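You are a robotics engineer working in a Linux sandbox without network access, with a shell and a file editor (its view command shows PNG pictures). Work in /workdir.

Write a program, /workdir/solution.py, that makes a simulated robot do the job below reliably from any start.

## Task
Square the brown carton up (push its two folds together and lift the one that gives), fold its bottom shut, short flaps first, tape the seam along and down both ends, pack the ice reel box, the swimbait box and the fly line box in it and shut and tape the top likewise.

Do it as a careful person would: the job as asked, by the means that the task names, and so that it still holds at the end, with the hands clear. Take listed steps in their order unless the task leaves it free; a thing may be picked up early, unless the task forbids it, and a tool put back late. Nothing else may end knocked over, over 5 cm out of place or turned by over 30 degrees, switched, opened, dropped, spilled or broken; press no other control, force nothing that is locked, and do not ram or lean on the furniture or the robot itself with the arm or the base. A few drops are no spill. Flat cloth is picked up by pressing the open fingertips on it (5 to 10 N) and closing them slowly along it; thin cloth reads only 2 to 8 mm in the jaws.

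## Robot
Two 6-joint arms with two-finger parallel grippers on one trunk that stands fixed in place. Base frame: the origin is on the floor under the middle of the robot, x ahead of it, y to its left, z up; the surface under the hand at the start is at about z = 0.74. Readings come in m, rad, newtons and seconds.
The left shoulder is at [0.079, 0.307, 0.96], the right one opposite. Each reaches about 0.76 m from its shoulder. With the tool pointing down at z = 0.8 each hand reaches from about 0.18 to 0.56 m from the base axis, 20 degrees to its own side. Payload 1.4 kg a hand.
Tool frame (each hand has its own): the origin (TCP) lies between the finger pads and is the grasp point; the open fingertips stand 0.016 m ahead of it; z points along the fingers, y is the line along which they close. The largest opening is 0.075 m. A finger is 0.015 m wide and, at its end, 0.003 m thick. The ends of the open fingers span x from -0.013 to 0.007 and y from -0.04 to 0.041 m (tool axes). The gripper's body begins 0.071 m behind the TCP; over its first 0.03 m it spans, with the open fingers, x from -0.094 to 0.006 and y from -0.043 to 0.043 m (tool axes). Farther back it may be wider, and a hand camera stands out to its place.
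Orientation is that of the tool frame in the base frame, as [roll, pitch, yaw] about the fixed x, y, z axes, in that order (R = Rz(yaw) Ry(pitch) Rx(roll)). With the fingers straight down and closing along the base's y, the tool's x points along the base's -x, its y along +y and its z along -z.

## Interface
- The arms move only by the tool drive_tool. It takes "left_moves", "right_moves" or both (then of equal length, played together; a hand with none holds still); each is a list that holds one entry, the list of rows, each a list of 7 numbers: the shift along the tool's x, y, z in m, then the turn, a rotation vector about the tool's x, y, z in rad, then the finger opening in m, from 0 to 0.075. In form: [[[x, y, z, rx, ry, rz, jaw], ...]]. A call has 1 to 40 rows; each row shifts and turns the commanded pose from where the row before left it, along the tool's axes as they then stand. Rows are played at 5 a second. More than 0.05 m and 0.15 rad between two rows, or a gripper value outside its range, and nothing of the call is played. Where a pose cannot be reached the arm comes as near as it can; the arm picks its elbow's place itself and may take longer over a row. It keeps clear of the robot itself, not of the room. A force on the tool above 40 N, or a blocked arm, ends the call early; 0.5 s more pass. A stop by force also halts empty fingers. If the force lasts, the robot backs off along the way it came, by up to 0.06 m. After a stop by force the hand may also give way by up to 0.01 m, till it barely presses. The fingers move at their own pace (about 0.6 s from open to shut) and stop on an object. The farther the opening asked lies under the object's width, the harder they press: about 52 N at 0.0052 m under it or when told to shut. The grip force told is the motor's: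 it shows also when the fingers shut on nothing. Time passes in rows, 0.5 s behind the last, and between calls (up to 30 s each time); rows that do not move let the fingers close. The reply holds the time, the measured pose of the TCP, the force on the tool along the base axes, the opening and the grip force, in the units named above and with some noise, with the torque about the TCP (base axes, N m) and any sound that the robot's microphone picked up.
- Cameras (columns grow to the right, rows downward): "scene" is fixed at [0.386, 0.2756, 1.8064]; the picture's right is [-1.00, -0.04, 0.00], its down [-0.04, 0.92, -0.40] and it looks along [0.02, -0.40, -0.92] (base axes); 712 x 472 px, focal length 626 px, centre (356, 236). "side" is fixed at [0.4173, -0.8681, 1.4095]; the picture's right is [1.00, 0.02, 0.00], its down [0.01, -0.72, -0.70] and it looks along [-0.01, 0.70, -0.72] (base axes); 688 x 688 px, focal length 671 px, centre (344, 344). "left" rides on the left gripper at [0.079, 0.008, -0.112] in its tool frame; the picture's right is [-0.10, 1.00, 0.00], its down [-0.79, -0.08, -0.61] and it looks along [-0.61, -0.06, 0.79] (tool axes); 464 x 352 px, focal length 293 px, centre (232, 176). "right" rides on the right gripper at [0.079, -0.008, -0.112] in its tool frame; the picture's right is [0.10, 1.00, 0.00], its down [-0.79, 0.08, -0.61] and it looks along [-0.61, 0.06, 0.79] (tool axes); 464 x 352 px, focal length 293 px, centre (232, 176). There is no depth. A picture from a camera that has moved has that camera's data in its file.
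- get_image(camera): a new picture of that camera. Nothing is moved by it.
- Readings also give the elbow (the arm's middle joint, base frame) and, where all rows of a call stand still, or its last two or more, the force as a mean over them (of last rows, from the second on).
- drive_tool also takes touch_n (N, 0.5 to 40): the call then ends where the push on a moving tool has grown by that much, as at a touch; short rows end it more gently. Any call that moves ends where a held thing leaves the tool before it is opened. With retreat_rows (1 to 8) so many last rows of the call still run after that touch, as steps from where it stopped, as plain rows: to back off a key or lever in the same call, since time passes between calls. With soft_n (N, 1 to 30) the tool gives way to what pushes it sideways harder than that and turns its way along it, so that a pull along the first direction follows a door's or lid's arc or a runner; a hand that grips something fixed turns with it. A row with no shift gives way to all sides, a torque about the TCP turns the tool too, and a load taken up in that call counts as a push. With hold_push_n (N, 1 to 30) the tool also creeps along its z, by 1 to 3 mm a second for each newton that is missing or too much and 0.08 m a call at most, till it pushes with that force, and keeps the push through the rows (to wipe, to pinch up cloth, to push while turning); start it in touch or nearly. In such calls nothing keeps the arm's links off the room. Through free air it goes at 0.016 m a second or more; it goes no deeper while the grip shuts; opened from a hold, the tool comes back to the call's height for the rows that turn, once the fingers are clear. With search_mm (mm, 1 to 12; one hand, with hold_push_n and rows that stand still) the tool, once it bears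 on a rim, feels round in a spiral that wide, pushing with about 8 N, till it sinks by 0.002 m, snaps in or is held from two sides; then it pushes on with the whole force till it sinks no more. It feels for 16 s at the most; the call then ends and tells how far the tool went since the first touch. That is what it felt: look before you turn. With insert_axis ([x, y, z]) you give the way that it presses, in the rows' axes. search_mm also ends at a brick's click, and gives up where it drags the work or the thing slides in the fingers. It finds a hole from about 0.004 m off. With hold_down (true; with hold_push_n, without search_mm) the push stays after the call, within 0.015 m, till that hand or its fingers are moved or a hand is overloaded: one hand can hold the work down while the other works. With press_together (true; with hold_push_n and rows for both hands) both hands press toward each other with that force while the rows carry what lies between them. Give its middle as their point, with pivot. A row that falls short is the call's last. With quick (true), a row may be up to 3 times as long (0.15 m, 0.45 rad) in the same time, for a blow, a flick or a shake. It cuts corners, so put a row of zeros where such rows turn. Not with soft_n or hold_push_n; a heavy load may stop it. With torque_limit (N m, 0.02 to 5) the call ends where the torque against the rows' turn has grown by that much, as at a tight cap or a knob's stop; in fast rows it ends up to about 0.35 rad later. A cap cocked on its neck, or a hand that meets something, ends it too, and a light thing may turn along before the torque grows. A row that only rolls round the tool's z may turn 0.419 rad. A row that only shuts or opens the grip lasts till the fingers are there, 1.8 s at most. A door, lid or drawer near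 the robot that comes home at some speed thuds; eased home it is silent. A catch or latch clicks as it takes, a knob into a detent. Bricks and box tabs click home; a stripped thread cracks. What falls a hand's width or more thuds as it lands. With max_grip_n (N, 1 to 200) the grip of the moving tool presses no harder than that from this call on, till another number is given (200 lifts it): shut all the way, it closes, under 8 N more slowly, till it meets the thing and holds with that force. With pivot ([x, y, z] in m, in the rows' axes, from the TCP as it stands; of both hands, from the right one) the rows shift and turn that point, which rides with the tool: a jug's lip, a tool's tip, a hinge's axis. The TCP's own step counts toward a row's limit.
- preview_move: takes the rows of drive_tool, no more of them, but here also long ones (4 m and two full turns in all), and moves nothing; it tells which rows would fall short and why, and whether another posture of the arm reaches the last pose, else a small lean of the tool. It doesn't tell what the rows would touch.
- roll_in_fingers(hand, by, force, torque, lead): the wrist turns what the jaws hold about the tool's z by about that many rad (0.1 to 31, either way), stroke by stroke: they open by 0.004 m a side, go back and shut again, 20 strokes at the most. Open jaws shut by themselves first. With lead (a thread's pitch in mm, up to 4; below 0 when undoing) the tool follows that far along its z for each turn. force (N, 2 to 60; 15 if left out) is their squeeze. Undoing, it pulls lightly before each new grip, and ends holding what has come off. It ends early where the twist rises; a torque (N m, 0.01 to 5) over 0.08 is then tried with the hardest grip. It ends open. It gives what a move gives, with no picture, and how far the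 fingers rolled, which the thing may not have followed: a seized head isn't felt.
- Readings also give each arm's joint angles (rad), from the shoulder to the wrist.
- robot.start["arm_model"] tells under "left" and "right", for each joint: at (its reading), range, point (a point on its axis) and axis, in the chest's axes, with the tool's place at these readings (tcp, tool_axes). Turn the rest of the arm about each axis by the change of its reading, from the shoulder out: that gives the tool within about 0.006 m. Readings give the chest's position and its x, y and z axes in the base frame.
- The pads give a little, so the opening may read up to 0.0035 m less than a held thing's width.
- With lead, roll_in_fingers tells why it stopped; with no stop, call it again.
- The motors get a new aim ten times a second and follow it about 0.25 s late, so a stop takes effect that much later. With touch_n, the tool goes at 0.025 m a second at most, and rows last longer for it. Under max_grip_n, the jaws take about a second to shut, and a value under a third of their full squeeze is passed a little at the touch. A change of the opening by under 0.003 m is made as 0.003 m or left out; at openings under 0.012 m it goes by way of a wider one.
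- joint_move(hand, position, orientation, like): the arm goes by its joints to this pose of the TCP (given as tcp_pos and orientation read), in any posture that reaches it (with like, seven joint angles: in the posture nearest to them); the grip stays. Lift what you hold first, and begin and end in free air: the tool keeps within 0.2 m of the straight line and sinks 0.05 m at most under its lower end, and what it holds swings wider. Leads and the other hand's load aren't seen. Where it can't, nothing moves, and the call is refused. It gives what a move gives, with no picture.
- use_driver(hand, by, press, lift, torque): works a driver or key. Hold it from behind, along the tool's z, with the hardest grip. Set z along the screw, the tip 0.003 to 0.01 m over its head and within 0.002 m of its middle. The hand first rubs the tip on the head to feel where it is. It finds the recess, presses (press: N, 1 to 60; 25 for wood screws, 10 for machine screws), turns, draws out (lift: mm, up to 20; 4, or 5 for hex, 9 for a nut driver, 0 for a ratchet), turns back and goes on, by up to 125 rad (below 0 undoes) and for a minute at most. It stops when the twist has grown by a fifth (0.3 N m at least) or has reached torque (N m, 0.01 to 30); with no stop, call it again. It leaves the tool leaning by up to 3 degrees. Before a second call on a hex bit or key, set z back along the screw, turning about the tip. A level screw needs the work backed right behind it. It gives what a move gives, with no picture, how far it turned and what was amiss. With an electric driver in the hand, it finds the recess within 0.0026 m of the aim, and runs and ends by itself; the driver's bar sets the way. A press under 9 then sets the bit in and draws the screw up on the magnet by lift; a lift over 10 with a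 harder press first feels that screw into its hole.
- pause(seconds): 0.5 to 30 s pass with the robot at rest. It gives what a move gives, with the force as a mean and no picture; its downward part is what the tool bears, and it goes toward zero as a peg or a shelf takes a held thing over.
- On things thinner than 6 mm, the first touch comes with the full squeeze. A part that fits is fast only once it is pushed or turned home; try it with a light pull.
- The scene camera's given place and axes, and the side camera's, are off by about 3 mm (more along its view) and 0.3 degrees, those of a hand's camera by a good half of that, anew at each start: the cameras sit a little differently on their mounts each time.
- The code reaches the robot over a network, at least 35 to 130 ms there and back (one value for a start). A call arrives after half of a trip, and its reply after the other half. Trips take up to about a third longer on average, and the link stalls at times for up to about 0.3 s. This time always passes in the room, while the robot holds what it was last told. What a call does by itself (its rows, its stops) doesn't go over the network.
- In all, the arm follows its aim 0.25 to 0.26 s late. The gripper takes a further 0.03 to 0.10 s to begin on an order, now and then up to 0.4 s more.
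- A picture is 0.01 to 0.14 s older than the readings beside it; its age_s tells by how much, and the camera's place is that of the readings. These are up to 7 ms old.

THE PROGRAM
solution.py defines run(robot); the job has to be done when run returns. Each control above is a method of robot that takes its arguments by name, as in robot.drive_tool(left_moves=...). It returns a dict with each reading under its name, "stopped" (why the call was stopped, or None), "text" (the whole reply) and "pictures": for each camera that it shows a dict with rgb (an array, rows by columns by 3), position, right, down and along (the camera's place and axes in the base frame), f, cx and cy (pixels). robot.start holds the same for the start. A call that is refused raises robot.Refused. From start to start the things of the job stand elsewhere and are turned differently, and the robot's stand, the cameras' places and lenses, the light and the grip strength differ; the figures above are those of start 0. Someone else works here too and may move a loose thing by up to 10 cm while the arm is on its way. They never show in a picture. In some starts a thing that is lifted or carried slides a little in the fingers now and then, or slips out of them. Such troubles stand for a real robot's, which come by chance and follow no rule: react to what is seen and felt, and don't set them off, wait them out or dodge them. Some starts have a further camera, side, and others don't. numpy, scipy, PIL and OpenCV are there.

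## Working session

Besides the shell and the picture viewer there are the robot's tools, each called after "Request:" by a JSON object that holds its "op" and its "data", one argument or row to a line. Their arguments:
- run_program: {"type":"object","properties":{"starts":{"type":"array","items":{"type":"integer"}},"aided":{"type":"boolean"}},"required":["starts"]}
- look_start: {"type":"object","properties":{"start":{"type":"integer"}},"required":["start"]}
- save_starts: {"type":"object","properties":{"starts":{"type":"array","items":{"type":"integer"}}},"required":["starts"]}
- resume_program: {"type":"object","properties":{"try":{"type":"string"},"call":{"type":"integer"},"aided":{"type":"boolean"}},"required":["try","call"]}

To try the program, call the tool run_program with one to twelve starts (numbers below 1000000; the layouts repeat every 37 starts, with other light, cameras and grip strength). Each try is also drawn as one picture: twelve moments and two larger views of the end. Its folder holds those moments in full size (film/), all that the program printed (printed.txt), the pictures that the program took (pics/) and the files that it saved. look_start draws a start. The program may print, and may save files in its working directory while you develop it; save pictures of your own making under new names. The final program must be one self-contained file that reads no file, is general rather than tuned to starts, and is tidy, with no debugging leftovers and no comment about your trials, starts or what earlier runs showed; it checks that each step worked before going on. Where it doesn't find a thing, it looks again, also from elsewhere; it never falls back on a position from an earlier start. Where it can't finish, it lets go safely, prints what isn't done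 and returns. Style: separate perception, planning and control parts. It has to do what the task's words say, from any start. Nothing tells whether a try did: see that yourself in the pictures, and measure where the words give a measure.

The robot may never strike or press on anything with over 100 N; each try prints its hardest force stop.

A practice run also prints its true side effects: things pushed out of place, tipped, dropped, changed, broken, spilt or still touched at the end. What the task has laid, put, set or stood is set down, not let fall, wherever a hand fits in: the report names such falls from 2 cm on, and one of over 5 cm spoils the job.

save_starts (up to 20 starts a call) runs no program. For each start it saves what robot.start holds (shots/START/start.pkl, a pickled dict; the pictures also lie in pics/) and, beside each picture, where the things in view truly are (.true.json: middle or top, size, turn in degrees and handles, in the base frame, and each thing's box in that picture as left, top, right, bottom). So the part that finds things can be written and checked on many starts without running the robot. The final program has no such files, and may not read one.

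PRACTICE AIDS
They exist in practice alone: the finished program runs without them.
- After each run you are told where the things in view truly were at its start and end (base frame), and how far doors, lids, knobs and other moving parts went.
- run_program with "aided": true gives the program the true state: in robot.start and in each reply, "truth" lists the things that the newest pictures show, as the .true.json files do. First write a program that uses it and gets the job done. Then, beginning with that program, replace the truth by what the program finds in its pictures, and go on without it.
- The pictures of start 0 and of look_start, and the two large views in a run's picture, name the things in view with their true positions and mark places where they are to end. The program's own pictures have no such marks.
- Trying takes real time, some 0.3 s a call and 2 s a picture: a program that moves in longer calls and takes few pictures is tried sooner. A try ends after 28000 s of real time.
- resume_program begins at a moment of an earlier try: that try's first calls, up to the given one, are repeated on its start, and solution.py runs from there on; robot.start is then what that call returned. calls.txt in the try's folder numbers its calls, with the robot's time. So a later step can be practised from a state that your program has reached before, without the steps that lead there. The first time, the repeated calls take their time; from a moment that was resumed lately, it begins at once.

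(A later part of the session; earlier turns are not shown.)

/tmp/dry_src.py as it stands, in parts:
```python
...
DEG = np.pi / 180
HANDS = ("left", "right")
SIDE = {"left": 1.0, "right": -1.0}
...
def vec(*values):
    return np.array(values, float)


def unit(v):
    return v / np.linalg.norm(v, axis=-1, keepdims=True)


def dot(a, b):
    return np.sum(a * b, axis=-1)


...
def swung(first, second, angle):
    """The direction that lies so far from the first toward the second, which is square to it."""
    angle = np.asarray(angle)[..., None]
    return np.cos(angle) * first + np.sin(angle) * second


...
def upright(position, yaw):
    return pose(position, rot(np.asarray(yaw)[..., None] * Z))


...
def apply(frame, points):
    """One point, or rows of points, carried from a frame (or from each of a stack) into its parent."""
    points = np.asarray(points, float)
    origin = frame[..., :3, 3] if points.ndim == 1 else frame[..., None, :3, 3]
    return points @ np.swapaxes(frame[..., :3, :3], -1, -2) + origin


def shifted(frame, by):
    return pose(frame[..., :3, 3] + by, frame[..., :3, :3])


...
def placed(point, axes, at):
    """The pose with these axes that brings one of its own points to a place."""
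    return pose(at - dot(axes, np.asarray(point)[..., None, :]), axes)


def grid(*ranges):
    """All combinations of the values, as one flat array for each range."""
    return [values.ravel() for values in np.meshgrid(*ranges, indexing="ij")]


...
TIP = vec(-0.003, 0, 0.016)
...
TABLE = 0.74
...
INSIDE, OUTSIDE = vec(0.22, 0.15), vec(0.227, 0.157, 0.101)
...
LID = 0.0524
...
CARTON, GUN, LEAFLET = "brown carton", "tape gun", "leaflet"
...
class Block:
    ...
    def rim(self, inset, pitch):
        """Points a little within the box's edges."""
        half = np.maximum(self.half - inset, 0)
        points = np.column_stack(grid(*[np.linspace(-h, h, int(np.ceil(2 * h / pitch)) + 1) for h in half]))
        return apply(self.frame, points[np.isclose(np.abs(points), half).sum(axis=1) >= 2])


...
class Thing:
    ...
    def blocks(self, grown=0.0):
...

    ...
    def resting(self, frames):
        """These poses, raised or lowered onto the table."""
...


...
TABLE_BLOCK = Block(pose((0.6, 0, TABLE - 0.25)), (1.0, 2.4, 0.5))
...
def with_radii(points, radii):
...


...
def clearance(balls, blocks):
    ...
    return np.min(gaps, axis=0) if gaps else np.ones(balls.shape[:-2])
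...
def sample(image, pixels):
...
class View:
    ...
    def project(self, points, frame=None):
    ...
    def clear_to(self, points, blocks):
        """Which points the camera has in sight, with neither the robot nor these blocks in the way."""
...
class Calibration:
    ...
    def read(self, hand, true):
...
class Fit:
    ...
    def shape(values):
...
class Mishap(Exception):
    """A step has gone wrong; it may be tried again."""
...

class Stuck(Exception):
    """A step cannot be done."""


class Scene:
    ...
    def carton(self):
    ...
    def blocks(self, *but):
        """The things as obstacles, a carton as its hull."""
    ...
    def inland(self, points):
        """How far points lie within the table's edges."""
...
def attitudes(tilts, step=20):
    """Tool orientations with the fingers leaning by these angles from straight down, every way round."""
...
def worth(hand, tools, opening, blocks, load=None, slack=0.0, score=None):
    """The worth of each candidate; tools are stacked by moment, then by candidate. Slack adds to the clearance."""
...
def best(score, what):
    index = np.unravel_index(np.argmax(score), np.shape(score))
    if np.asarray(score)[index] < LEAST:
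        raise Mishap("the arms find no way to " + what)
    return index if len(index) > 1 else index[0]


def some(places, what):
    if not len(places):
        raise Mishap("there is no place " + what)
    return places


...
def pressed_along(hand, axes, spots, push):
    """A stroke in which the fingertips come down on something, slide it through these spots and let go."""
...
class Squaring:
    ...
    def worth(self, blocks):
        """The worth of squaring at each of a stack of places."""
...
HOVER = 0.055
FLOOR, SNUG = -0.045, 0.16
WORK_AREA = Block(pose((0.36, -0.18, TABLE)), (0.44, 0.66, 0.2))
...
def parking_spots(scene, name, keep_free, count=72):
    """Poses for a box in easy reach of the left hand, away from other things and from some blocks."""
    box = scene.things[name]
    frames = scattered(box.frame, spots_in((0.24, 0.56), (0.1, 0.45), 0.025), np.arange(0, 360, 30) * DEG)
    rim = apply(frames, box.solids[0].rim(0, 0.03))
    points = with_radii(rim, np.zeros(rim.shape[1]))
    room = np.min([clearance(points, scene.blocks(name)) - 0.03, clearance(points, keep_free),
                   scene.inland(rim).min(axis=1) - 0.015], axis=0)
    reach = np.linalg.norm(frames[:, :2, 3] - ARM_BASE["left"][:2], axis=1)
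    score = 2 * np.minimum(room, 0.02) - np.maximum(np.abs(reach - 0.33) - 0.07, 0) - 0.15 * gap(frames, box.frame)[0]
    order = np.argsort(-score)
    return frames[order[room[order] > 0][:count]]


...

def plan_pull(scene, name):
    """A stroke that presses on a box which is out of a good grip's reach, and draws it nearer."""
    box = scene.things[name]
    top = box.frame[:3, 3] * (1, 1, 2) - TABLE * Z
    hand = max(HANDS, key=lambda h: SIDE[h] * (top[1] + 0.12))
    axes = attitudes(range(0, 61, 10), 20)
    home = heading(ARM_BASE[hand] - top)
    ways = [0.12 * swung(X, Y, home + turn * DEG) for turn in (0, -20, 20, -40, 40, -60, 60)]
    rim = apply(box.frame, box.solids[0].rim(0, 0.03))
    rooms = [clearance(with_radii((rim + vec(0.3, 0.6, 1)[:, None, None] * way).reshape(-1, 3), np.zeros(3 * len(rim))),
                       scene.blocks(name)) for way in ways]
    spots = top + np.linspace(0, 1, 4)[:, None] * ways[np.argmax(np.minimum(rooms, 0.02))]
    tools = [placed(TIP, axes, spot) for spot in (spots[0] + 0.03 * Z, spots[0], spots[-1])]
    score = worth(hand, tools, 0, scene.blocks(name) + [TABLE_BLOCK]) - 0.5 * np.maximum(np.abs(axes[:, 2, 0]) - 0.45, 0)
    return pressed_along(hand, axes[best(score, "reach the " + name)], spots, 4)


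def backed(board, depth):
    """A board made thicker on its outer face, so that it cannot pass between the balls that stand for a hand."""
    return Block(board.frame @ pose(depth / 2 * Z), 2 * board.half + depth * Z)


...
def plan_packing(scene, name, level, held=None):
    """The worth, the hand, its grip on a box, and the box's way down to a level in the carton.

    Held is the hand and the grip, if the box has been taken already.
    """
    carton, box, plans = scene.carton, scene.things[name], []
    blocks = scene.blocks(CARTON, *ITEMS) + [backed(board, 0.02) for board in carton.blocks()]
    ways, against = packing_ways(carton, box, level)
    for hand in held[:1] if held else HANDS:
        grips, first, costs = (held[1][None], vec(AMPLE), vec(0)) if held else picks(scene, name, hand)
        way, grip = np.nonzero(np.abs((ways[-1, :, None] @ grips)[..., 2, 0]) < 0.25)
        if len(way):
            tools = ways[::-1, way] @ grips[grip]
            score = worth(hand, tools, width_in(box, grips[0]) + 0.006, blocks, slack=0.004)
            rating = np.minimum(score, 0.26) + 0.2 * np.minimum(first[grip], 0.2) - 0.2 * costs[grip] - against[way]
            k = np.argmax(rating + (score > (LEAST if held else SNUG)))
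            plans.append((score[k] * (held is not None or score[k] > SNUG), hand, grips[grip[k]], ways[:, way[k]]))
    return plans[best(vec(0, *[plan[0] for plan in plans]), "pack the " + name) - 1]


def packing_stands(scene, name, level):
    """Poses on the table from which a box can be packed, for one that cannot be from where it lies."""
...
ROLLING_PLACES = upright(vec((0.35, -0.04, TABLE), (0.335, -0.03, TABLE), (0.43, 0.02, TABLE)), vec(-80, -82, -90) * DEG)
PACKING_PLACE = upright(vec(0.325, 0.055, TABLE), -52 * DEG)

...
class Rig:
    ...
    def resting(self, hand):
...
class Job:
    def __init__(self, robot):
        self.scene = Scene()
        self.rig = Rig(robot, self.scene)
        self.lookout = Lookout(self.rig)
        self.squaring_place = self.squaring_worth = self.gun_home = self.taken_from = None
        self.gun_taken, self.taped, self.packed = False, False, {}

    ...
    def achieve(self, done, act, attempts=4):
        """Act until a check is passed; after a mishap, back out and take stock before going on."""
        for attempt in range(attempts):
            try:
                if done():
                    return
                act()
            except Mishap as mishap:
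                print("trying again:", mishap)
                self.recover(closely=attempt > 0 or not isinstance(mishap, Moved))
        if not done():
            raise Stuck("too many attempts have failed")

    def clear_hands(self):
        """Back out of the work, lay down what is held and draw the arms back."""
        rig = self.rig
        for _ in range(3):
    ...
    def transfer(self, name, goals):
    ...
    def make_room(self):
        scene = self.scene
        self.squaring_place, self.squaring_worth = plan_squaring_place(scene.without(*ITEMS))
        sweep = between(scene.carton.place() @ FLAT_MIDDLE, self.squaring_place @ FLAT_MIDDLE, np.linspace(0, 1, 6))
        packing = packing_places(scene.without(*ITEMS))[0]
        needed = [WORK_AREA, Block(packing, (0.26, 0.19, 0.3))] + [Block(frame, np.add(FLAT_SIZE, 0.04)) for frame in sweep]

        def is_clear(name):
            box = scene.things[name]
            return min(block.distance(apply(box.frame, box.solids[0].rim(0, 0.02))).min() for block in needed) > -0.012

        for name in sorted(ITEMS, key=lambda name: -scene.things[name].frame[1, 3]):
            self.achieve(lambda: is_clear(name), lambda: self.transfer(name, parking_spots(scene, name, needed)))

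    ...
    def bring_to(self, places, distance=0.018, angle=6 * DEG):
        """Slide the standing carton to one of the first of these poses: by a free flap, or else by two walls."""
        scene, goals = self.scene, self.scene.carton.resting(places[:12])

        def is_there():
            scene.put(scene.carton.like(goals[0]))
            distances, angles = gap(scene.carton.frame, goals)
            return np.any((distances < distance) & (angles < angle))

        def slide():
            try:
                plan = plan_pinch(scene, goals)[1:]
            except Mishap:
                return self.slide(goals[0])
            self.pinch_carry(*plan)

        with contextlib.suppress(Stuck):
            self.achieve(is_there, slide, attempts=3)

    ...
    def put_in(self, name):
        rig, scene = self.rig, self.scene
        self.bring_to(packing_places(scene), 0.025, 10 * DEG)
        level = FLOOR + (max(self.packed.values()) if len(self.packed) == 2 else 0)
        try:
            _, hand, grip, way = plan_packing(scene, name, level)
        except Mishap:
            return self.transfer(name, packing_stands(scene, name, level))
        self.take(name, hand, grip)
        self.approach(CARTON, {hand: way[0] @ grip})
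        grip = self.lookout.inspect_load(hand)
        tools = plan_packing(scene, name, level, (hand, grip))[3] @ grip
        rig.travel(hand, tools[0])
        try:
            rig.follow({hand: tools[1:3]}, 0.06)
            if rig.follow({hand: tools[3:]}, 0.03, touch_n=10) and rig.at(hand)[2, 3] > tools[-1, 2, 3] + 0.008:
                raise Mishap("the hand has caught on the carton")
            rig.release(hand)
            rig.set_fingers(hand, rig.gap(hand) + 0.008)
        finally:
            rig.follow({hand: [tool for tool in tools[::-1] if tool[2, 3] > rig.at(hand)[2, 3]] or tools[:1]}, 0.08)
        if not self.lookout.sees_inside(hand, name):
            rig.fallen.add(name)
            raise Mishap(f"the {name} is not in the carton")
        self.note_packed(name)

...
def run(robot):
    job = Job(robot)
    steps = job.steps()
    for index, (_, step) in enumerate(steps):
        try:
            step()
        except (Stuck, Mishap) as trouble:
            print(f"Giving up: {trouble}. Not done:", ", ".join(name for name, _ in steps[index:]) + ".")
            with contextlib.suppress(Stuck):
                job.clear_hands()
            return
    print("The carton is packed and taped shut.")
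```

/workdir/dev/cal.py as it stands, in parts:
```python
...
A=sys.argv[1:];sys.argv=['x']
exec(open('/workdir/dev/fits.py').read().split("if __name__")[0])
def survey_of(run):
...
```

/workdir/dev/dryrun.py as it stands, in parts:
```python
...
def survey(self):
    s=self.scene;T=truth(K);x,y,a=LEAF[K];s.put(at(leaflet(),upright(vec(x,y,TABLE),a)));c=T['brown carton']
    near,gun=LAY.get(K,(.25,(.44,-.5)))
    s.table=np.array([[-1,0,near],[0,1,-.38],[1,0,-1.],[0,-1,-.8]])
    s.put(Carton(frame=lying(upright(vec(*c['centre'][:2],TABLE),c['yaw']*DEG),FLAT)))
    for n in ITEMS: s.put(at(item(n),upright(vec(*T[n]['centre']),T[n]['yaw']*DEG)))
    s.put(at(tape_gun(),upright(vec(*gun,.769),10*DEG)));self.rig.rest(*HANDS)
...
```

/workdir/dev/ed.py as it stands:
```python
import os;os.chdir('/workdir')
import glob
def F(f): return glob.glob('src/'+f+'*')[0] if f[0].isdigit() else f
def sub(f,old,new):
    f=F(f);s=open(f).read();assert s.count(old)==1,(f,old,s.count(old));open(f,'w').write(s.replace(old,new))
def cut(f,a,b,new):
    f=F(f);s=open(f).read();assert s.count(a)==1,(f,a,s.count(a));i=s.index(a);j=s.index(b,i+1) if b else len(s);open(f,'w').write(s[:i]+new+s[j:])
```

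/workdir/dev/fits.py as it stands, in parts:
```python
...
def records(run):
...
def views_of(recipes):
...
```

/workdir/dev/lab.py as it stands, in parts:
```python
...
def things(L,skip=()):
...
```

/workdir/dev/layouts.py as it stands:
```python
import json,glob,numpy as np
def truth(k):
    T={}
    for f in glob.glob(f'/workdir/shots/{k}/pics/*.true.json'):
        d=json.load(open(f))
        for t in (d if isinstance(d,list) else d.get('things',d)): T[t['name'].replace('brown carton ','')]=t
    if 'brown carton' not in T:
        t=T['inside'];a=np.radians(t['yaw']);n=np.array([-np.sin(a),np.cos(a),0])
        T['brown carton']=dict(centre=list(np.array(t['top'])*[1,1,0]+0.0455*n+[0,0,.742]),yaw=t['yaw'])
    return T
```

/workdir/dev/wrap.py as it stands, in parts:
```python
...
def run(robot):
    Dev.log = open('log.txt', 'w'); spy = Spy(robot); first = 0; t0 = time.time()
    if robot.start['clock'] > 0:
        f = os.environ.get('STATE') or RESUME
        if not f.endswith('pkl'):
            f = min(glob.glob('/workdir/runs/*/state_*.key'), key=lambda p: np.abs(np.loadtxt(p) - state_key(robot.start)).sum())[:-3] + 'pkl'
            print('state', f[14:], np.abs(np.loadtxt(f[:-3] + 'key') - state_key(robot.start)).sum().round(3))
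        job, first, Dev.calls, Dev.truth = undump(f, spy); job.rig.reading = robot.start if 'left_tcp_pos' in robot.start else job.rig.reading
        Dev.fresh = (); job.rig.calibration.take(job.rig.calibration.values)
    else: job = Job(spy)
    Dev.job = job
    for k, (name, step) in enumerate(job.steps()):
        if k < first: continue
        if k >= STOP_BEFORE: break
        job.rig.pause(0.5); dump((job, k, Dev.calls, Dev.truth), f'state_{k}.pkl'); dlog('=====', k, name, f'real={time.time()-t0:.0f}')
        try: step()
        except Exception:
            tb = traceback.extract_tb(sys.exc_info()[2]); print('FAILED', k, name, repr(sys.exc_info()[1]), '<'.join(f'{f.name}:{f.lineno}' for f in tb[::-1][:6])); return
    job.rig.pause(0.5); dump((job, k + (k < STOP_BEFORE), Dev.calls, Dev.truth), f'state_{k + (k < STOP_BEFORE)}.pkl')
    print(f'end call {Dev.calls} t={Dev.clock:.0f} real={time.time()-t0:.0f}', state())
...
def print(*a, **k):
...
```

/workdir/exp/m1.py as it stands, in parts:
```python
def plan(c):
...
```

```bash
cd /workdir; cat > /tmp/e.py <<'E'
exec(open('/workdir/dev/ed.py').read())
sub('49',"PACKING_PLACE = upright(vec(0.325, 0.055, TABLE), -52 * DEG)","PACKING_PLACE = upright(vec(0.335, 0.075, TABLE), -44 * DEG)")
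sub('46',"FLOOR, SNUG = -0.045, 0.16","FLOOR, SNUG = -0.045, 0.09\nHANDY = vec(0.38, 0.26, TABLE)")
sub('46',"blocks, slack=0.004)\n            rating = np.minimum(score, 0.26)","blocks, slack=0.001)\n            rating = np.minimum(score, 0.2)")
sub('46',"    return frames[order[room[order] > 0][:count]]","    return frames[order[room[order] > min(0, max(room.max() - 0.005, -0.01))][:count]]")
cut('46','def plan_pull','def backed','''def plan_pull(scene, name):
    """A stroke that presses on a box which is out of a good grip's reach, and draws it toward where it is handy."""
    box = scene.things[name]
    top = box.frame[:3, 3] * (1, 1, 2) - TABLE * Z
    length, turn = grid(vec(0.05, 0.08, 0.12), np.arange(0, 360, 15) * DEG)
    ways = length[:, None] * swung(X, Y, turn)
    swept = np.concatenate([apply(shifted(box.frame, share * ways), box.solids[0].rim(0, 0.03)) for share in (0.3, 0.6, 1)], axis=1)
    room = np.minimum(clearance(with_radii(swept, np.zeros(swept.shape[1])), scene.blocks(name)), scene.inland(swept).min(axis=1))
    spots = top + np.linspace(0, 1, 4)[:, None] * ways[np.argmax(10 * np.minimum(room, 0.015) - np.linalg.norm(top + ways - HANDY, axis=1))]
    hand = max(HANDS, key=lambda h: SIDE[h] * (top[1] + 0.12))
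    axes = attitudes(range(0, 61, 10), 20)
    tools = [placed(TIP, axes, spot) for spot in (spots[0] + 0.03 * Z, spots[0], spots[-1])]
    score = worth(hand, tools, 0, scene.blocks(name) + [TABLE_BLOCK]) - 0.5 * np.maximum(np.abs(axes[:, 2, 0]) - 0.45, 0)
    return pressed_along(hand, axes[best(score, "reach the " + name)], spots, 4)


''')
sub('40','''class Stuck(Exception):''','''class NoWay(Mishap):
    """The arms cannot do a step with the things where they are."""


class Stuck(Exception):''')
sub('40','raise Mishap("the arms find no way to " + what)','raise NoWay("the arms find no way to " + what)')
sub('40','raise Mishap("there is no place " + what)','raise NoWay("there is no place " + what)')
sub('70','''                print("trying again:", mishap)
''','''                print("trying again:", mishap)
                self.setbacks += isinstance(mishap, NoWay)
''')
sub('70','self.gun_taken, self.taped, self.packed = False, False, {}','self.gun_taken, self.taped, self.packed, self.setbacks = False, False, {}, 0')
sub('70','''        """Slide the standing carton to one of the first of these poses: by a free flap, or else by two walls."""
        scene, goals = self.scene, self.scene.carton.resting(places[:12])
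''','''        """Slide the standing carton to one of the first of these poses: by a free flap, or else by two walls.

        Where the arms have found no way at these, it goes closely to one of the others in turn.
        """
        if self.setbacks:
            places, distance, angle = places[[17 * (self.setbacks - 1) % len(places)]], 0.01, 4 * DEG
        scene, goals = self.scene, self.scene.carton.resting(places[:12])
''')
sub('70','''        if not done():
            raise Stuck("too many attempts have failed")''','''        if not done():
            raise Stuck("too many attempts have failed")

    def do(self, step):
        self.setbacks = 0
        step()''')
sub('70','''        try:
            step()
        except (Stuck''','''        try:
            job.do(step)
        except (Stuck''')
sub('70','''            return self.transfer(name, packing_stands(scene, name, level))''','''            return self.transfer(name, some(packing_stands(scene, name, level), f"from which to pack the {name}"))''')
sub('70','self.transfer(name, parking_spots(scene, name, needed)))','self.transfer(name, some(parking_spots(scene, name, needed), "for the " + name)))')
E
python3 /tmp/e.py; grep -n "Mishap(" src/4*.py; sed -i 's/    s.table=np.array(\[\[-1,0,near\],\[0,1,-.38\]/    s.table=TAB[K];ys=np.arange(0,.8,.005);left=ys[s.inland(np.column_stack([ys*0+.45,ys]))>0].max()\n    s.table=np.array([[-1,0,near],[0,1,-left]/; s/^def xyy/TAB=pickle.load(open("\/workdir\/dev\/table.pkl","rb"))\ndef xyy/; s/try: step()/try: job.do(step)/' dev/dryrun.py; cat dev/wrap.py
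```

```text
src/40_scene.py:9:class Mishap(Exception):
src/42_plan_looks.py:45:        raise Mishap("the arms find no way to take a look")
src/43_plan_flat.py:61:        raise Mishap("the arms find no way to slide the carton")

# ======================= development wrapper (not part of the program) =======================
import pickle, sys, types, glob, time, traceback, os, builtins
np.set_printoptions(precision=3, suppress=True, linewidth=220)
class Dev:
    truth = {}; fresh = (); calls = 0; clock = 0; log = None; job = None; nview = 0
def dlog(*a):
    print(f'[{Dev.calls} {Dev.clock:.0f}s]', *a, file=Dev.log, flush=True)
class Spy:
    def __init__(s, robot):
        s.robot = robot; s.start = robot.start; s.Refused = robot.Refused; s.note(robot.start)
        if NO_SIDE and 'side' in s.start.get('pictures', {}):
            s.start = dict(s.start); s.start['pictures'] = {k: v for k, v in s.start['pictures'].items() if k != 'side'}
    def note(s, r):
        Dev.clock = r.get('clock', Dev.clock)
        for t in r.get('truth') or []:
            n = t['name'].replace('red ', ''); o = Dev.truth.get(n)
            if o and (n in ITEMS or n == GUN) and n not in [v[0] for v in (Dev.job.rig.held.values() if Dev.job else ())] and (np.linalg.norm(np.subtract(t['centre'], o['centre'])) > .004 or abs(t['yaw'] - o['yaw']) > 3):
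                dlog('   MOVED', n, o['centre'], o['yaw'], '->', t['centre'], t['yaw'], t['tilt'])
        for t in r.get('truth') or []: Dev.truth[t['name'].replace('brown carton ', '').replace('red ', '')] = t
        Dev.fresh = [t['name'].replace('brown carton ', '').replace('red ', '') for t in r.get('truth') or []]
    def __getattr__(s, name):
        def call(**kw):
            r = getattr(s.robot, name)(**kw); Dev.calls += 1; s.note(r)
            if name != 'get_image':
                ex = [l for l in r['text'].split('\n') if l and not l.startswith(('left_', 'right_', 'clock', 'chest', 'left joints', 'right joints', 'stops so far'))]
                if ex: dlog('   !', ex)
            return r
        return call
def state():
    T = Dev.truth
    if 'brown carton' not in T: return ''
    g = lambda n: (f"{T[n]['now']:.0f}" + ('' if n in Dev.fresh else '?')) if n in T else '-'
    c = T['brown carton']
    return f"w{g('right wall')} b " + ' '.join(g(n + ' bottom flap') for n in ('left', 'right', 'front', 'back')) + ' t ' + ' '.join(g(n + ' top flap') for n in ('left', 'right', 'front', 'back')) + f" @{c['centre'][0]:.3f},{c['centre'][1]:.3f},{c['centre'][2]:.3f} y{c['yaw']:.0f} t{c['tilt']:.0f}"
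def xyy(f): return f"({f[0,3]:.3f},{f[1,3]:.3f},{f[2,3]:.3f},{heading(f[:3,0])/DEG:.0f})"
def error(thing):
    T = Dev.truth
    if thing.name not in T: return 'no truth'
    t = T[thing.name]; stale = '' if thing.name in Dev.fresh else '(stale)'
    if thing.name == CARTON:
        mine = [thing.blocks()[k].frame[:3, 3] for k in (6, 9)]
        e = min((m - t['centre'] for m in mine), key=np.linalg.norm)
        ax = np.array(T['front bottom flap']['axis']) if 'front bottom flap' in T else swung(X, Y, t['yaw'] * DEG)
        return f"err{(1000*e).round(1)} {wrap(heading(thing.frame[:3,0])-heading(ax),np.pi)/DEG:+.1f}d lean{thing.lean/DEG:.1f} up{(thing.upper/DEG).round()} {stale} {state()}"
    return f"err{(1000*(thing.frame[:3,3]-t['centre'])).round(1)} {wrap(heading(thing.frame[:3,0])-t['yaw']*DEG,2*np.pi if thing.name==GUN else np.pi)/DEG:+.1f}d tilt{t['tilt']} {stale}"
def caller(skip=('follow', 'play', 'f', 'travel', 'look', 'rest', 'make_way')):
    f = sys._getframe(2); names = []
    while f and f.f_code.co_name in skip: names.append(f.f_code.co_name); f = f.f_back
    return f'{f.f_code.co_name}:{f.f_lineno}' + ('>travel' if 'travel' in names else '')
def patch(cls, name, after):
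    old = getattr(cls, name)
    def f(s, *a, **k):
        r = old(s, *a, **k); after(s, r, *a, **k); return r
    setattr(cls, name, f)
def true_blocks():
    out = {}
    for n, t in Dev.truth.items():
        if 'pivot' in t:
            c, a = np.array(t['centre']), unit(np.array(t['axis'], float)); o = c - t['pivot']; o = unit(o - a * (o @ a))
            short = n.split()[0] in ('left', 'right')
            size = (FLAP, (0.143 if short else 0.213), BOARD) if 'flap' in n else ((0.15, 0.0934, BOARD) if short else (0.22, 0.101, BOARD))
            out[''.join(w[0] for w in n.split()) + ('' if n in Dev.fresh else '?')] = Block(pose(c, np.column_stack([o, a, cross(o, a)])), size)
        elif n in ITEMS and t['tilt'] < 10: out[n[:3]] = Block(upright(vec(*t['centre']), t['yaw'] * DEG), ITEMS[n][1])
        elif n == GUN and t['tilt'] < 10:
            for k, b in enumerate(moved(upright(vec(*t['centre']), t['yaw'] * DEG), tape_gun().solids)): out[f'gun{min(k,2)}' + "'" * (k - 2)] = b
    out['table'] = TABLE_BLOCK
    return out
def contacts(rig, h, near=.003):
    balls = rig.balls(h); o = ''
    for n, b in true_blocks().items():
        if h in rig.held and n[:3] in rig.held[h][0]: continue
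        d = b.distance(balls[:, :3]) - balls[:, 3]
        for g, sl in (('f', FINGERS), ('P', PALM), ('L', LINKS), ('H', slice(59, None))):
            if len(d[sl]) and d[sl].min() < near: k = d[sl].argmin(); o += f" {g}{k % 15 if g == 'f' else k}:{n}{1000*d[sl].min():+.0f}"
    return o
def after_follow(s, r, paths, *a, **k):
    o = caller()
    for h in paths:
        d = inverse(s.sent[h]) @ read_pose(s.reading, h)
        o += f" | {h[0]}{s.at(h)[:3,3]} e{(1000*(read_pose(s.reading,h)[:3,3]-s.sent[h][:3,3])).round()} {np.linalg.norm(rotvec_of(d))/DEG:.1f}d F{s.force(h).round()} g{1000*s.gap(h):.0f}{contacts(s, h)}"
        if h in s.held and s.held[h][0] in Dev.fresh:
            n, g = s.held[h]; f = s.at(h) @ inverse(g); o += f" held{(1000 * (np.array(Dev.truth[n]['centre']) - f[:3, 3]) @ s.at(h)[:3, :3]).round()}"
    dlog(o, '' if 'travel' in o else state())
patch(Rig, 'follow', after_follow)
_follow = Rig.follow
def f(s, paths, *a, **k):
    who = caller().split(':')[0]; n = len(next(iter(paths.values())))
    if who not in SPLIT.split(',') or n < 4 or 'travel' in caller(): return _follow(s, paths, *a, **k)
    for i in range(0, n, 2):
        r = _follow(s, {h: p[i:i + 2] for h, p in paths.items()}, *a, **k)
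        if KEEP_VIEWS:
            c = 'side' if 'side' in s.calibration.cameras else 'scene'
            cv2.imwrite(f'snap_{Dev.calls:04d}.png', np.asarray(s.robot.get_image(camera=c)['pictures'][c]['rgb'], np.uint8)[..., ::-1])
    return r
Rig.follow = f
patch(Rig, 'set_fingers', lambda s, r, h, *a, **k: dlog('fingers', h, f"{1000*s.gap(h):.1f}mm {s.reading[h+'_gripper_force']}N"))
patch(Rig, 'pause', lambda s, r, *a: dlog('pause', a, state()))
patch(Lookout, 'locate', lambda s, r, name, views, *a: dlog('LOC', name, xyy(r.frame), [v.camera[:2] for v in views], error(r)))
patch(Lookout, 'search', lambda s, r, thing, *a: dlog('FOUND', r.name, xyy(r.frame), error(r)))
patch(Lookout, 'inspect_flaps', lambda s, r, *a: dlog('FLAPS', xyy(s.scene.carton.frame), error(s.scene.carton)))
patch(Calibration, 'fit', lambda s, r, *a: dlog('CAL', r.hits, r.shown, [(s.offsets[h] / DEG).round(1) for h in HANDS], error(r.thing)))
_view_init = View.__init__
def view_init(s, camera, picture, calibration, arms):
    _view_init(s, camera, picture, calibration, arms)
    s.recipe = (int(np.asarray(picture['rgb'], np.int64).sum()), {k: v for k, v in picture.items() if k != 'rgb'}, [np.float32(a) for a in arms])
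View.__init__ = view_init
def keep(kind, *what):
    with open('fits.pkl', 'ab') as h: Dump(h).dump((Dev.calls, kind, dict(Dev.truth), *what))
_refined = refined
def after_load(s, g, hand, *a, **k):
    n = s.rig.held[hand][0]; t = Dev.truth.get(n); f = s.scene.things[n].frame; o = ''
    if t:
        o = f"err{(1000*(f[:3,3]-t['centre']) @ f[:3,:3]).round(1)}"
        if n == GUN: o += f" handle{(1000*(apply(f,HANDLE)-t['handles'][0]) @ f[:3,:3]).round(1)}"
    dlog('LOAD', n, g[:3, 3].round(4), g[:3, 2].round(3), o, '' if n in Dev.fresh else '(stale)')
patch(Lookout, 'inspect_load', after_load)
def refined(views, thing, *a):
    fit = _refined(views, thing, *a)
    if sys._getframe(1).f_code.co_name in ('glance', '<genexpr>', 'inspect_flaps', 'inspect_load') and sys._getframe(2).f_code.co_name != 'find':
        dlog('   fit', thing.name, fit.hits, fit.shown, f'{fit.share:.2f}'); keep('refined', views, thing, a, fit.thing)
    return fit
_find = find
def find(views, thing, *a):
    fit = _find(views, thing, *a); dlog('   find', thing.name, fit.hits, fit.shown, f'{fit.share:.2f}', len(views)); keep('find', views, thing, a, fit.thing); return fit
class Dump(pickle.Pickler):
    def persistent_id(s, o):
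        if isinstance(o, Spy): return 'robot'
        if isinstance(o, View): return ('view', o.camera, o.frame, *o.recipe)
        if isinstance(o, (type, types.FunctionType)) and globals().get(o.__name__) is o: return o.__name__
    def reducer_override(s, o):
        if globals().get(type(o).__name__) is type(o) and hasattr(o, '__dict__') and type(o).__module__ == Dev.__module__: return (object.__new__, (type(o),), o.__dict__)
        return NotImplemented
def dump(o, f):
    with open(f, 'wb') as h: Dump(h).dump(o)
    np.savetxt(f[:-3] + 'key', state_key(o[0].rig.reading))
def state_key(r): return vec(r['clock'] / 1000, *r['left_tcp_pos'], *r['right_tcp_pos'], *r['left_joint angles'], *r['right_joint angles'])
def undump(f, robot=None):
    class U(pickle.Unpickler):
        def persistent_load(s, p): return robot if p == 'robot' else globals()[p]
    return U(open(f, 'rb')).load()
def run(robot):
    Dev.log = open('log.txt', 'w'); spy = Spy(robot); first = 0; t0 = time.time()
    if robot.start['clock'] > 0:
        f = os.environ.get('STATE') or RESUME
        if not f.endswith('pkl'):
            f = min(glob.glob('/workdir/runs/*/state_*.key'), key=lambda p: np.abs(np.loadtxt(p) - state_key(robot.start)).sum())[:-3] + 'pkl'
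            print('state', f[14:], np.abs(np.loadtxt(f[:-3] + 'key') - state_key(robot.start)).sum().round(3))
        job, first, Dev.calls, Dev.truth = undump(f, spy); job.rig.reading = robot.start if 'left_tcp_pos' in robot.start else job.rig.reading
        Dev.fresh = (); job.rig.calibration.take(job.rig.calibration.values)
    else: job = Job(spy)
    Dev.job = job
    for k, (name, step) in enumerate(job.steps()):
        if k < first: continue
        if k >= STOP_BEFORE: break
        job.rig.pause(0.5); dump((job, k, Dev.calls, Dev.truth), f'state_{k}.pkl'); dlog('=====', k, name, f'real={time.time()-t0:.0f}')
        try: step()
        except Exception:
            tb = traceback.extract_tb(sys.exc_info()[2]); print('FAILED', k, name, repr(sys.exc_info()[1]), '<'.join(f'{f.name}:{f.lineno}' for f in tb[::-1][:6])); return
    job.rig.pause(0.5); dump((job, k + (k < STOP_BEFORE), Dev.calls, Dev.truth), f'state_{k + (k < STOP_BEFORE)}.pkl')
    print(f'end call {Dev.calls} t={Dev.clock:.0f} real={time.time()-t0:.0f}', state())
_print = builtins.print
def print(*a, **k):
    _print(*a, **k)
    if 'file' not in k and Dev.log: _print('PRINT', *a, file=Dev.log, flush=True)
def revive(robot, f):
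    """For experiments at any call: the job of an earlier state, with the hands where they are now."""
    Dev.log = open('log.txt', 'w'); spy = Spy(robot)
    job, _, _, truth = undump('/workdir/runs/' + f, spy); Dev.truth = {**truth, **Dev.truth}; Dev.job = job; rig = job.rig; rig.calibration.take(rig.calibration.values)
    rig.reading = robot.start if 'left_tcp_pos' in robot.start else spy.pause(seconds=.5)
    rig.sent = {h: read_pose(rig.reading, h) for h in HANDS}
    rig.openings = {h: 0 if rig.reading[h + '_gripper_force'] > 2 else min(rig.gap(h), OPEN) for h in HANDS}
    return job
```

```bash
cd /workdir; cat src/48_plan_tape.py; grep -n "inspect_tape" runs/077_start0/log.txt | cut -c1-120 | head; ls runs/077_start0/pics | tail -5
```

```text
# ----------------------------------------------------------------------------------------------
# Planning: taping. The roller goes up the end wall at +x, along the seam and down the other end wall.
# It presses only on the faces and rounds the corners freely; the left hand holds the carton meanwhile
# ----------------------------------------------------------------------------------------------

ON_END, ON_TOP = INSIDE[0] / 2 + BOARD + ROLLER_RADIUS, LID + ROLLER_RADIUS
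END_PUSH, TOP_PUSH, HOLD_PUSHES, HOLD_OPENING = 6.5, 10, (20, 16), 0.03
TAPE_END, OVER_FLAPS, OVER_TOP = -0.011, 0.07, 0.035


def roller_legs(first, last):
    """The roller's x and z, the gun's slope in degrees and the push along x and z; first and last are slopes."""
    return {
        "start": [(ON_END + 0.03, TAPE_END, first, 0, 0), (ON_END, TAPE_END, first, 0, 0),
                  (ON_END, TAPE_END, first, -END_PUSH, 0), (ON_END, 0.038, first, -END_PUSH, 0)],
        "corner": [(ON_END, 0.038, first, 0, 0), (0.135, 0.06, first, 0, 0), (0.13, 0.073, -88, 0, 1),
                   (0.104, 0.074, -82, -1, 0), (0.102, ON_TOP, -82, -1, 0), (0.102, ON_TOP, -82, 0, -TOP_PUSH),
                   (0.04, ON_TOP, -78, -1, -TOP_PUSH)],
        "seam": [(-0.03, ON_TOP, -65, -1, -TOP_PUSH), (-0.102, ON_TOP, -50, -1, -TOP_PUSH),
                 (-0.102, ON_TOP, -50, -1, 0), (-0.108, 0.07, -48, -1, 0), (-0.134, 0.068, last, -1, 0),
                 (-0.137, 0.04, last, 0, -1)],
        "end": [(-ON_END, 0.04, last, 0, -1), (-ON_END, 0.04, last, END_PUSH, -1),
                (-ON_END, TAPE_END, last, END_PUSH, -1)],
        "cut": [(-ON_END, TAPE_END, -48, END_PUSH, 0), (-ON_END - 0.005, TAPE_END - 0.002, -60, END_PUSH, 0),
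                (-ON_END - 0.005, TAPE_END - 0.002, -60, 0, 0), (-ON_END - 0.035, TAPE_END + 0.01, -60, 0, 0)],
    }


def roller_stroke(carton, grip, leg):
    x, z, slope, *push = np.array(leg, float).T
    ahead, up = swung(X, Z, slope * DEG), swung(Z, -X, slope * DEG)
    guns = placed(ROLLER, np.stack([ahead, up, cross(ahead, up)], axis=-1), np.column_stack([x, 0 * x, z]))
    forces = np.column_stack([push[0], 0 * x, push[1]]) @ carton.frame[:3, :3].T
    return Stroke("right", carton.frame @ guns @ grip, forces, apply(inverse(grip), ROLLER))


class Hold:
    """Candidate poses, in the carton's frame, in which the left fingertips lie on a spot of its shut top."""

    def __init__(self, scene, axes, spots, opening, hover, costs=0):
        self.points = np.where(axes[:, 2:, 0] > 0, TIP_HEEL, TIP_TOE)
        self.grips = placed(self.points, axes, spots + LID * Z)
        tools = scene.carton.frame @ self.grips
        score = worth("left", [tools, shifted(tools, hover * Z)], opening, scene.blocks(CARTON, GUN))
        balls = arm_balls("left", tools, opening)
        body = clearance(balls[:, PALM.start:], [scene.carton.folded(range(4), SHUT).hull()])
        self.score = np.minimum(score, PER_METRE * (body - 0.004)) - costs
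        self.good = np.argsort(-self.score)[:np.clip(np.sum(self.score > 0), 1, 250)]
        self.balls = balls[self.good]

    def beside(self, other_arm):
        """The worth, pose and touching point of the best candidate, given all that the other arm sweeps."""
        score = np.minimum(self.score[self.good], apart(self.balls, other_arm))
        score += 0.05 * self.score[self.good]
        return score.max(), self.grips[self.good[score.argmax()]], self.points[self.good[score.argmax()]]


def seam_hold(scene):
    """The open fingers stand astride the seam, so that each closes one long flap."""
    tilt, camera, along = grid(np.arange(0, 71, 5) * DEG, vec(-1, 1), vec(-0.075, -0.06, -0.045))
    axes = tool_axes(swung(-Z, X, tilt), camera[:, None] * swung(X, Z, tilt))
    return Hold(scene, axes, along[:, None] * X, 0.05, OVER_FLAPS)


def top_hold(scene):
    """Both fingertips press on the top, so that the carton does not slide away from the roller."""
    tilt, azimuth, camera, x, y = grid(np.arange(10, 71, 10) * DEG, np.arange(0, 360, 15) * DEG, vec(-1, 1),
                                       vec(-0.03, 0, 0.03, 0.06), vec(0, 0.03, 0.05))
    axes = tool_axes(swung(-Z, swung(X, Y, azimuth), tilt), camera[:, None] * swung(swung(X, Y, azimuth), Z, tilt))
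    return Hold(scene, axes, np.column_stack([x, y, 0 * x]), HOLD_OPENING, OVER_TOP, 0.4 * y + 0.3 * np.abs(x))


class Taping:
    """The grip on the gun, its slopes at both ends and the left hand's two holds, for the carton as it stands."""

    def __init__(self, scene, grips=None):
        self.scene, self.load = scene, scene.things[GUN].load
        self.blocks = scene.blocks(CARTON, GUN) + [TABLE_BLOCK]
        grips = gun_grip(np.ones(3), np.full(3, -0.045), vec(0, 10, 20) * DEG) if grips is None else grips
        holds, plans = (seam_hold(scene), top_hold(scene)), []
        for grip in grips:
            start = max((self.rated(grip, first, 0, ["start", "corner"], holds[0]) for first in (-86, -92, -100)),
                        key=lambda plan: plan[0])
            end = max((self.rated(grip, 0, last, ["end", "cut"], holds[1]) for last in (-40, -35, -30)),
                      key=lambda plan: plan[0] + 0.003 * plan[2])
            rest = self.rated(grip, 0, end[2], ["seam"])[0]
            plans.append((min(start[0], end[0], rest) + 0.05 * (start[0] + end[0]), grip, start, end))
        self.worth, self.grip, start, end = plans[best(vec(*[plan[0] for plan in plans]), "tape the seam")]
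        self.legs, self.holds = roller_legs(start[1], end[2]), (start[3], end[3])

    def rated(self, grip, first, last, names, hold=None):
        legs = roller_legs(first, last)
        tools = roller_stroke(self.scene.carton, grip, sum((legs[name] for name in names), [])).tools
        score = worth("right", tools[:, None], 0.022, self.blocks, self.load(grip))[0]
        if hold is None or score < LEAST:
            return score, first, last, None
        swept = arm_balls("right", tools[[0, len(tools) // 2, -1]], 0.022, self.load(grip)[::2])
        held, *touch = hold.beside(swept[:, PALM.start:].reshape(-1, 4))
        return min(score, held), first, last, touch

    def stroke(self, name):
        return roller_stroke(self.scene.carton, self.grip, self.legs[name])

    def pressed(self, index, heights, pushes):
        """A stroke of the left hand through some heights over one of its holds."""
        grip, point = self.holds[index]
        tools = shifted(self.scene.carton.frame @ grip, vec(*heights)[:, None] * Z)
        return Stroke("left", tools, -vec(*pushes)[:, None] * Z, point)

    def backed(self, name):
        """A leg down the far end, with the hold that takes up most of the roller's sideways push."""
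        roller = self.stroke(name)
        hold = self.pressed(1, [0] * len(roller.tools), [HOLD_PUSHES[1]] * len(roller.tools))
        hold.forces = hold.forces - 0.6 * roller.forces * (1, 1, 0)
        return roller, hold

    def left_over_top(self, index, tool):
        """How far the left fingertips of a tool at this pose are over the shut carton's top."""
        return apply(inverse(self.scene.carton.frame) @ tool, self.holds[index][1])[2] - LID


286:[305 549s] inspect_tape:2371>travel | r[ 0.578 -0.379  1.015] e[-1. -2.  2.] 0.5d F[ 1. -0.  1.] g55 
287:[307 552s] inspect_tape:2371>travel | l[0.353 0.048 0.874] e[-0.  1.  1.] 0.6d F[-1.  1.  0.] g30 
478_left.png
480_right.json
480_right.png
482_right.json
482_right.png
```

```bash
cd /workdir; sed -i 's/raise Mishap("the arms find no way/raise NoWay("the arms find no way/' src/42* src/43*; sed -i 's/        try: step()/        try: job.do(step)/' dev/wrap.py; (nohup python3 dev/dryrun.py 0 1 3 6 > /tmp/dry_a.txt 2>&1 &) ; for s in 0 1 5; do grep -n "inspect_tape" runs/077_start$s/log.txt | cut -c1-40|tail -1; done; ls runs/077_start0/pics | awk -F_ '$1>=304 && $1<=312' | grep png; sed -n 1,15p dev/mont.py
```

```text
287:[307 552s] inspect_tape:2371>travel 
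282:[314 582s] inspect_tape:2371>travel 
259:[306 568s] inspect_tape:2371>travel 
307_scene.png
308_side.png
309_left.png
#!/usr/bin/env python3
"""mont.py out.jpg cols width files..."""
import sys
from PIL import Image, ImageDraw
out,cols,w=sys.argv[1],int(sys.argv[2]),int(sys.argv[3]); fs=sys.argv[4:]
ims=[Image.open(f).convert('RGB') for f in fs]
ims=[i.resize((w,int(i.height*w/i.width)),Image.LANCZOS) for i in ims]
rows=[ims[i:i+cols] for i in range(0,len(ims),cols)]
H=[max(i.height for i in r) for r in rows]
im=Image.new('RGB',(w*min(cols,len(ims)),sum(H)));y=0;k=0
for r,h in zip(rows,H):
    for j,i in enumerate(r):
        im.paste(i,(j*w,y)); ImageDraw.Draw(im).text((j*w+3,y+3),fs[k].split('/')[-1],fill=(255,255,0));k+=1
    y+=h
im.save(out,quality=88)
```

```bash
cd /workdir; cat > /tmp/tp.py <<'E'
import sys,glob,pickle,json,os
exec(open('/workdir/dev/plan.py').read())
from PIL import Image
fs=[]
for s,c in ((0,307),(1,314),(5,306)):
    p=sorted(glob.glob(f'/workdir/runs/077_start{s}/pics/*.png'))
    print([os.path.basename(f) for f in p if c-6<int(os.path.basename(f)[:3])<c+8])
E
python3 /tmp/tp.py; cat dev/fits.py
```

```text
['302_side.png', '303_left.png', '307_scene.png', '308_side.png', '309_left.png', '314_scene.png']
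['309_left.png', '311_scene.png', '312_side.png', '313_left.png', '316_scene.png', '317_side.png', '318_left.png']
['301_left.png', '305_scene.png', '306_side.png', '307_left.png', '312_scene.png', '313_side.png']
"""library: records(run_dir) -> list of (call, kind, truth, views, thing, args, result); views are rebuilt lazily with views_of"""
import sys,json,glob,pickle,os;sys.path[:0]=['/workdir','/workdir/dev']
exec(open('/workdir/dev/vis.py').read())
class Stub:
    def __init__(s,f):s.f=f
    def camera(s,c,g):return s.f
def sums(run):
    f=run+'/sums.pkl'
    if not os.path.exists(f): pickle.dump({int(cv2.imread(p).astype(np.int64).sum()):p for p in glob.glob(os.path.abspath(run)+'/pics/*.png')},open(f,'wb'))
    return pickle.load(open(f,'rb'))
def records(run):
    class U(pickle.Unpickler):
        def persistent_load(s,p): return (run,*p[1:]) if isinstance(p,tuple) else globals().get(p)
    out=[];h=open(run+'/fits.pkl','rb')
    while h.peek(1): out.append(U(h).load())
    return out
def views_of(recipes):
    V=[]
    for run,camera,frame,total,pic,arms in recipes:
        f=sums(run)[total];v=View(camera,{**pic,'rgb':cv2.imread(f)[...,::-1]},Stub(frame),[np.float64(a) for a in arms]);v.file=f;V.append(v)
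    return V
def crop(view,im,centre,half,scale,w=300):
    c=(view.project(np.array(centre))+.5)*scale;h=half*view.focal/max(view.depth(np.array(centre)),.05)*scale;k=w/(2*h)
    i=cv2.warpAffine(im,np.array([[k,0,-k*(c[0]-h)],[0,k,-k*(c[1]-h)]]),(w,w),flags=cv2.INTER_AREA);cv2.putText(i,os.path.basename(view.file)[:-4],(3,14),0,.45,(0,255,255));return i
def show(views,thing,hiding,half=None,cols=4,w=300,within=.003,out='/workdir/v/a.jpg'):
    (colour,parts),=thing.parts.items();blocks=moved(thing.frame,parts);ims=[];half=half or 1.2*np.linalg.norm(thing.corners(),axis=1).max()
    for v in views:
        o=Outline(v,blocks,hiding).search(colour,within)
        if len(o.pixels):
            k=max(2,int(w/(2*half*o.scale)));i=crop(v,draw(v,[o],scale=k),thing.frame[:3,3],half,k,w);h,n=agreement([o],o.misses(blocks));cv2.putText(i,f'{h}/{n}',(3,30),0,.45,(0,255,255));ims.append(i)
    sheet(ims[:16],cols,w,out)
if __name__=='__main__':
    run,call=sys.argv[1],int(sys.argv[2]);name=sys.argv[3] if len(sys.argv)>3 else ''
    r=[r for r in records(run) if r[0]==call and name in r[4].name][-1];hiding=r[5][0] if r[1]=='refined' else r[5][1]
    show(views_of(r[3]),r[6],hiding,w=int(sys.argv[4]) if len(sys.argv)>4 else 300)
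```

```bash
cd /workdir; cat > dev/tapeview.py <<'E'
"""tapeview.py run... : rectified faces as inspect_tape saw them"""
import sys
__name__='lib';exec(open('/workdir/dev/fits.py').read())
import re
def tape_records(run):
    calls=[int(l[1:].split()[0]) for l in open(run+'/log.txt') if 'inspect_tape' in l and '| l[' in l]
    R=records(run)
    return [next(r for r in R if r[0]>c and r[1]=='refined' and r[4].name==CARTON) for c in calls]
def unrolled(u,v):
    """u along the tape from the -x wall's foot to the +x wall's foot"""
    L=OUTSIDE[0]/2
    x=np.clip(u,-L,L);z=LID-np.maximum(np.abs(u)-L,0)
    n=np.where((np.abs(u)>L)[:,None],np.sign(u)[:,None]*X,Z)
    return np.column_stack([x,v,z]),n
def strips(r):
    views=views_of(r[3]);c=r[6];out=[]
    us,vs=np.arange(-.215,.215,.001),np.arange(-.075,.075,.001)
    u,v=grid(us,vs);p,n=unrolled(u,v);p=apply(c.frame,p);n=n@c.frame[:3,:3].T
    for w in views:
        ok=w.clear_to(p,())&(dot(unit(w.frame[:3,3]-p),n)>.1)
        im=(sample(w.rgb,w.project(p))*ok[:,None]).reshape(len(us),len(vs),3).transpose(1,0,2)[...,::-1]
        im=np.ascontiguousarray(np.uint8(im));cv2.putText(im,w.camera,(3,12),0,.4,(0,255,255));out.append(im)
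    return np.hstack(out+[0*out[0]]*(4-len(out)))
if len(sys.argv)>1 and 'tapeview' in sys.argv[0]:
    cv2.imwrite('/workdir/v/a.jpg',np.vstack([strips(r) for run in sys.argv[1:] for r in tape_records(run)]))
E
python3 dev/tapeview.py runs/077_start{0,1,5}
```

```text
(no output)
```

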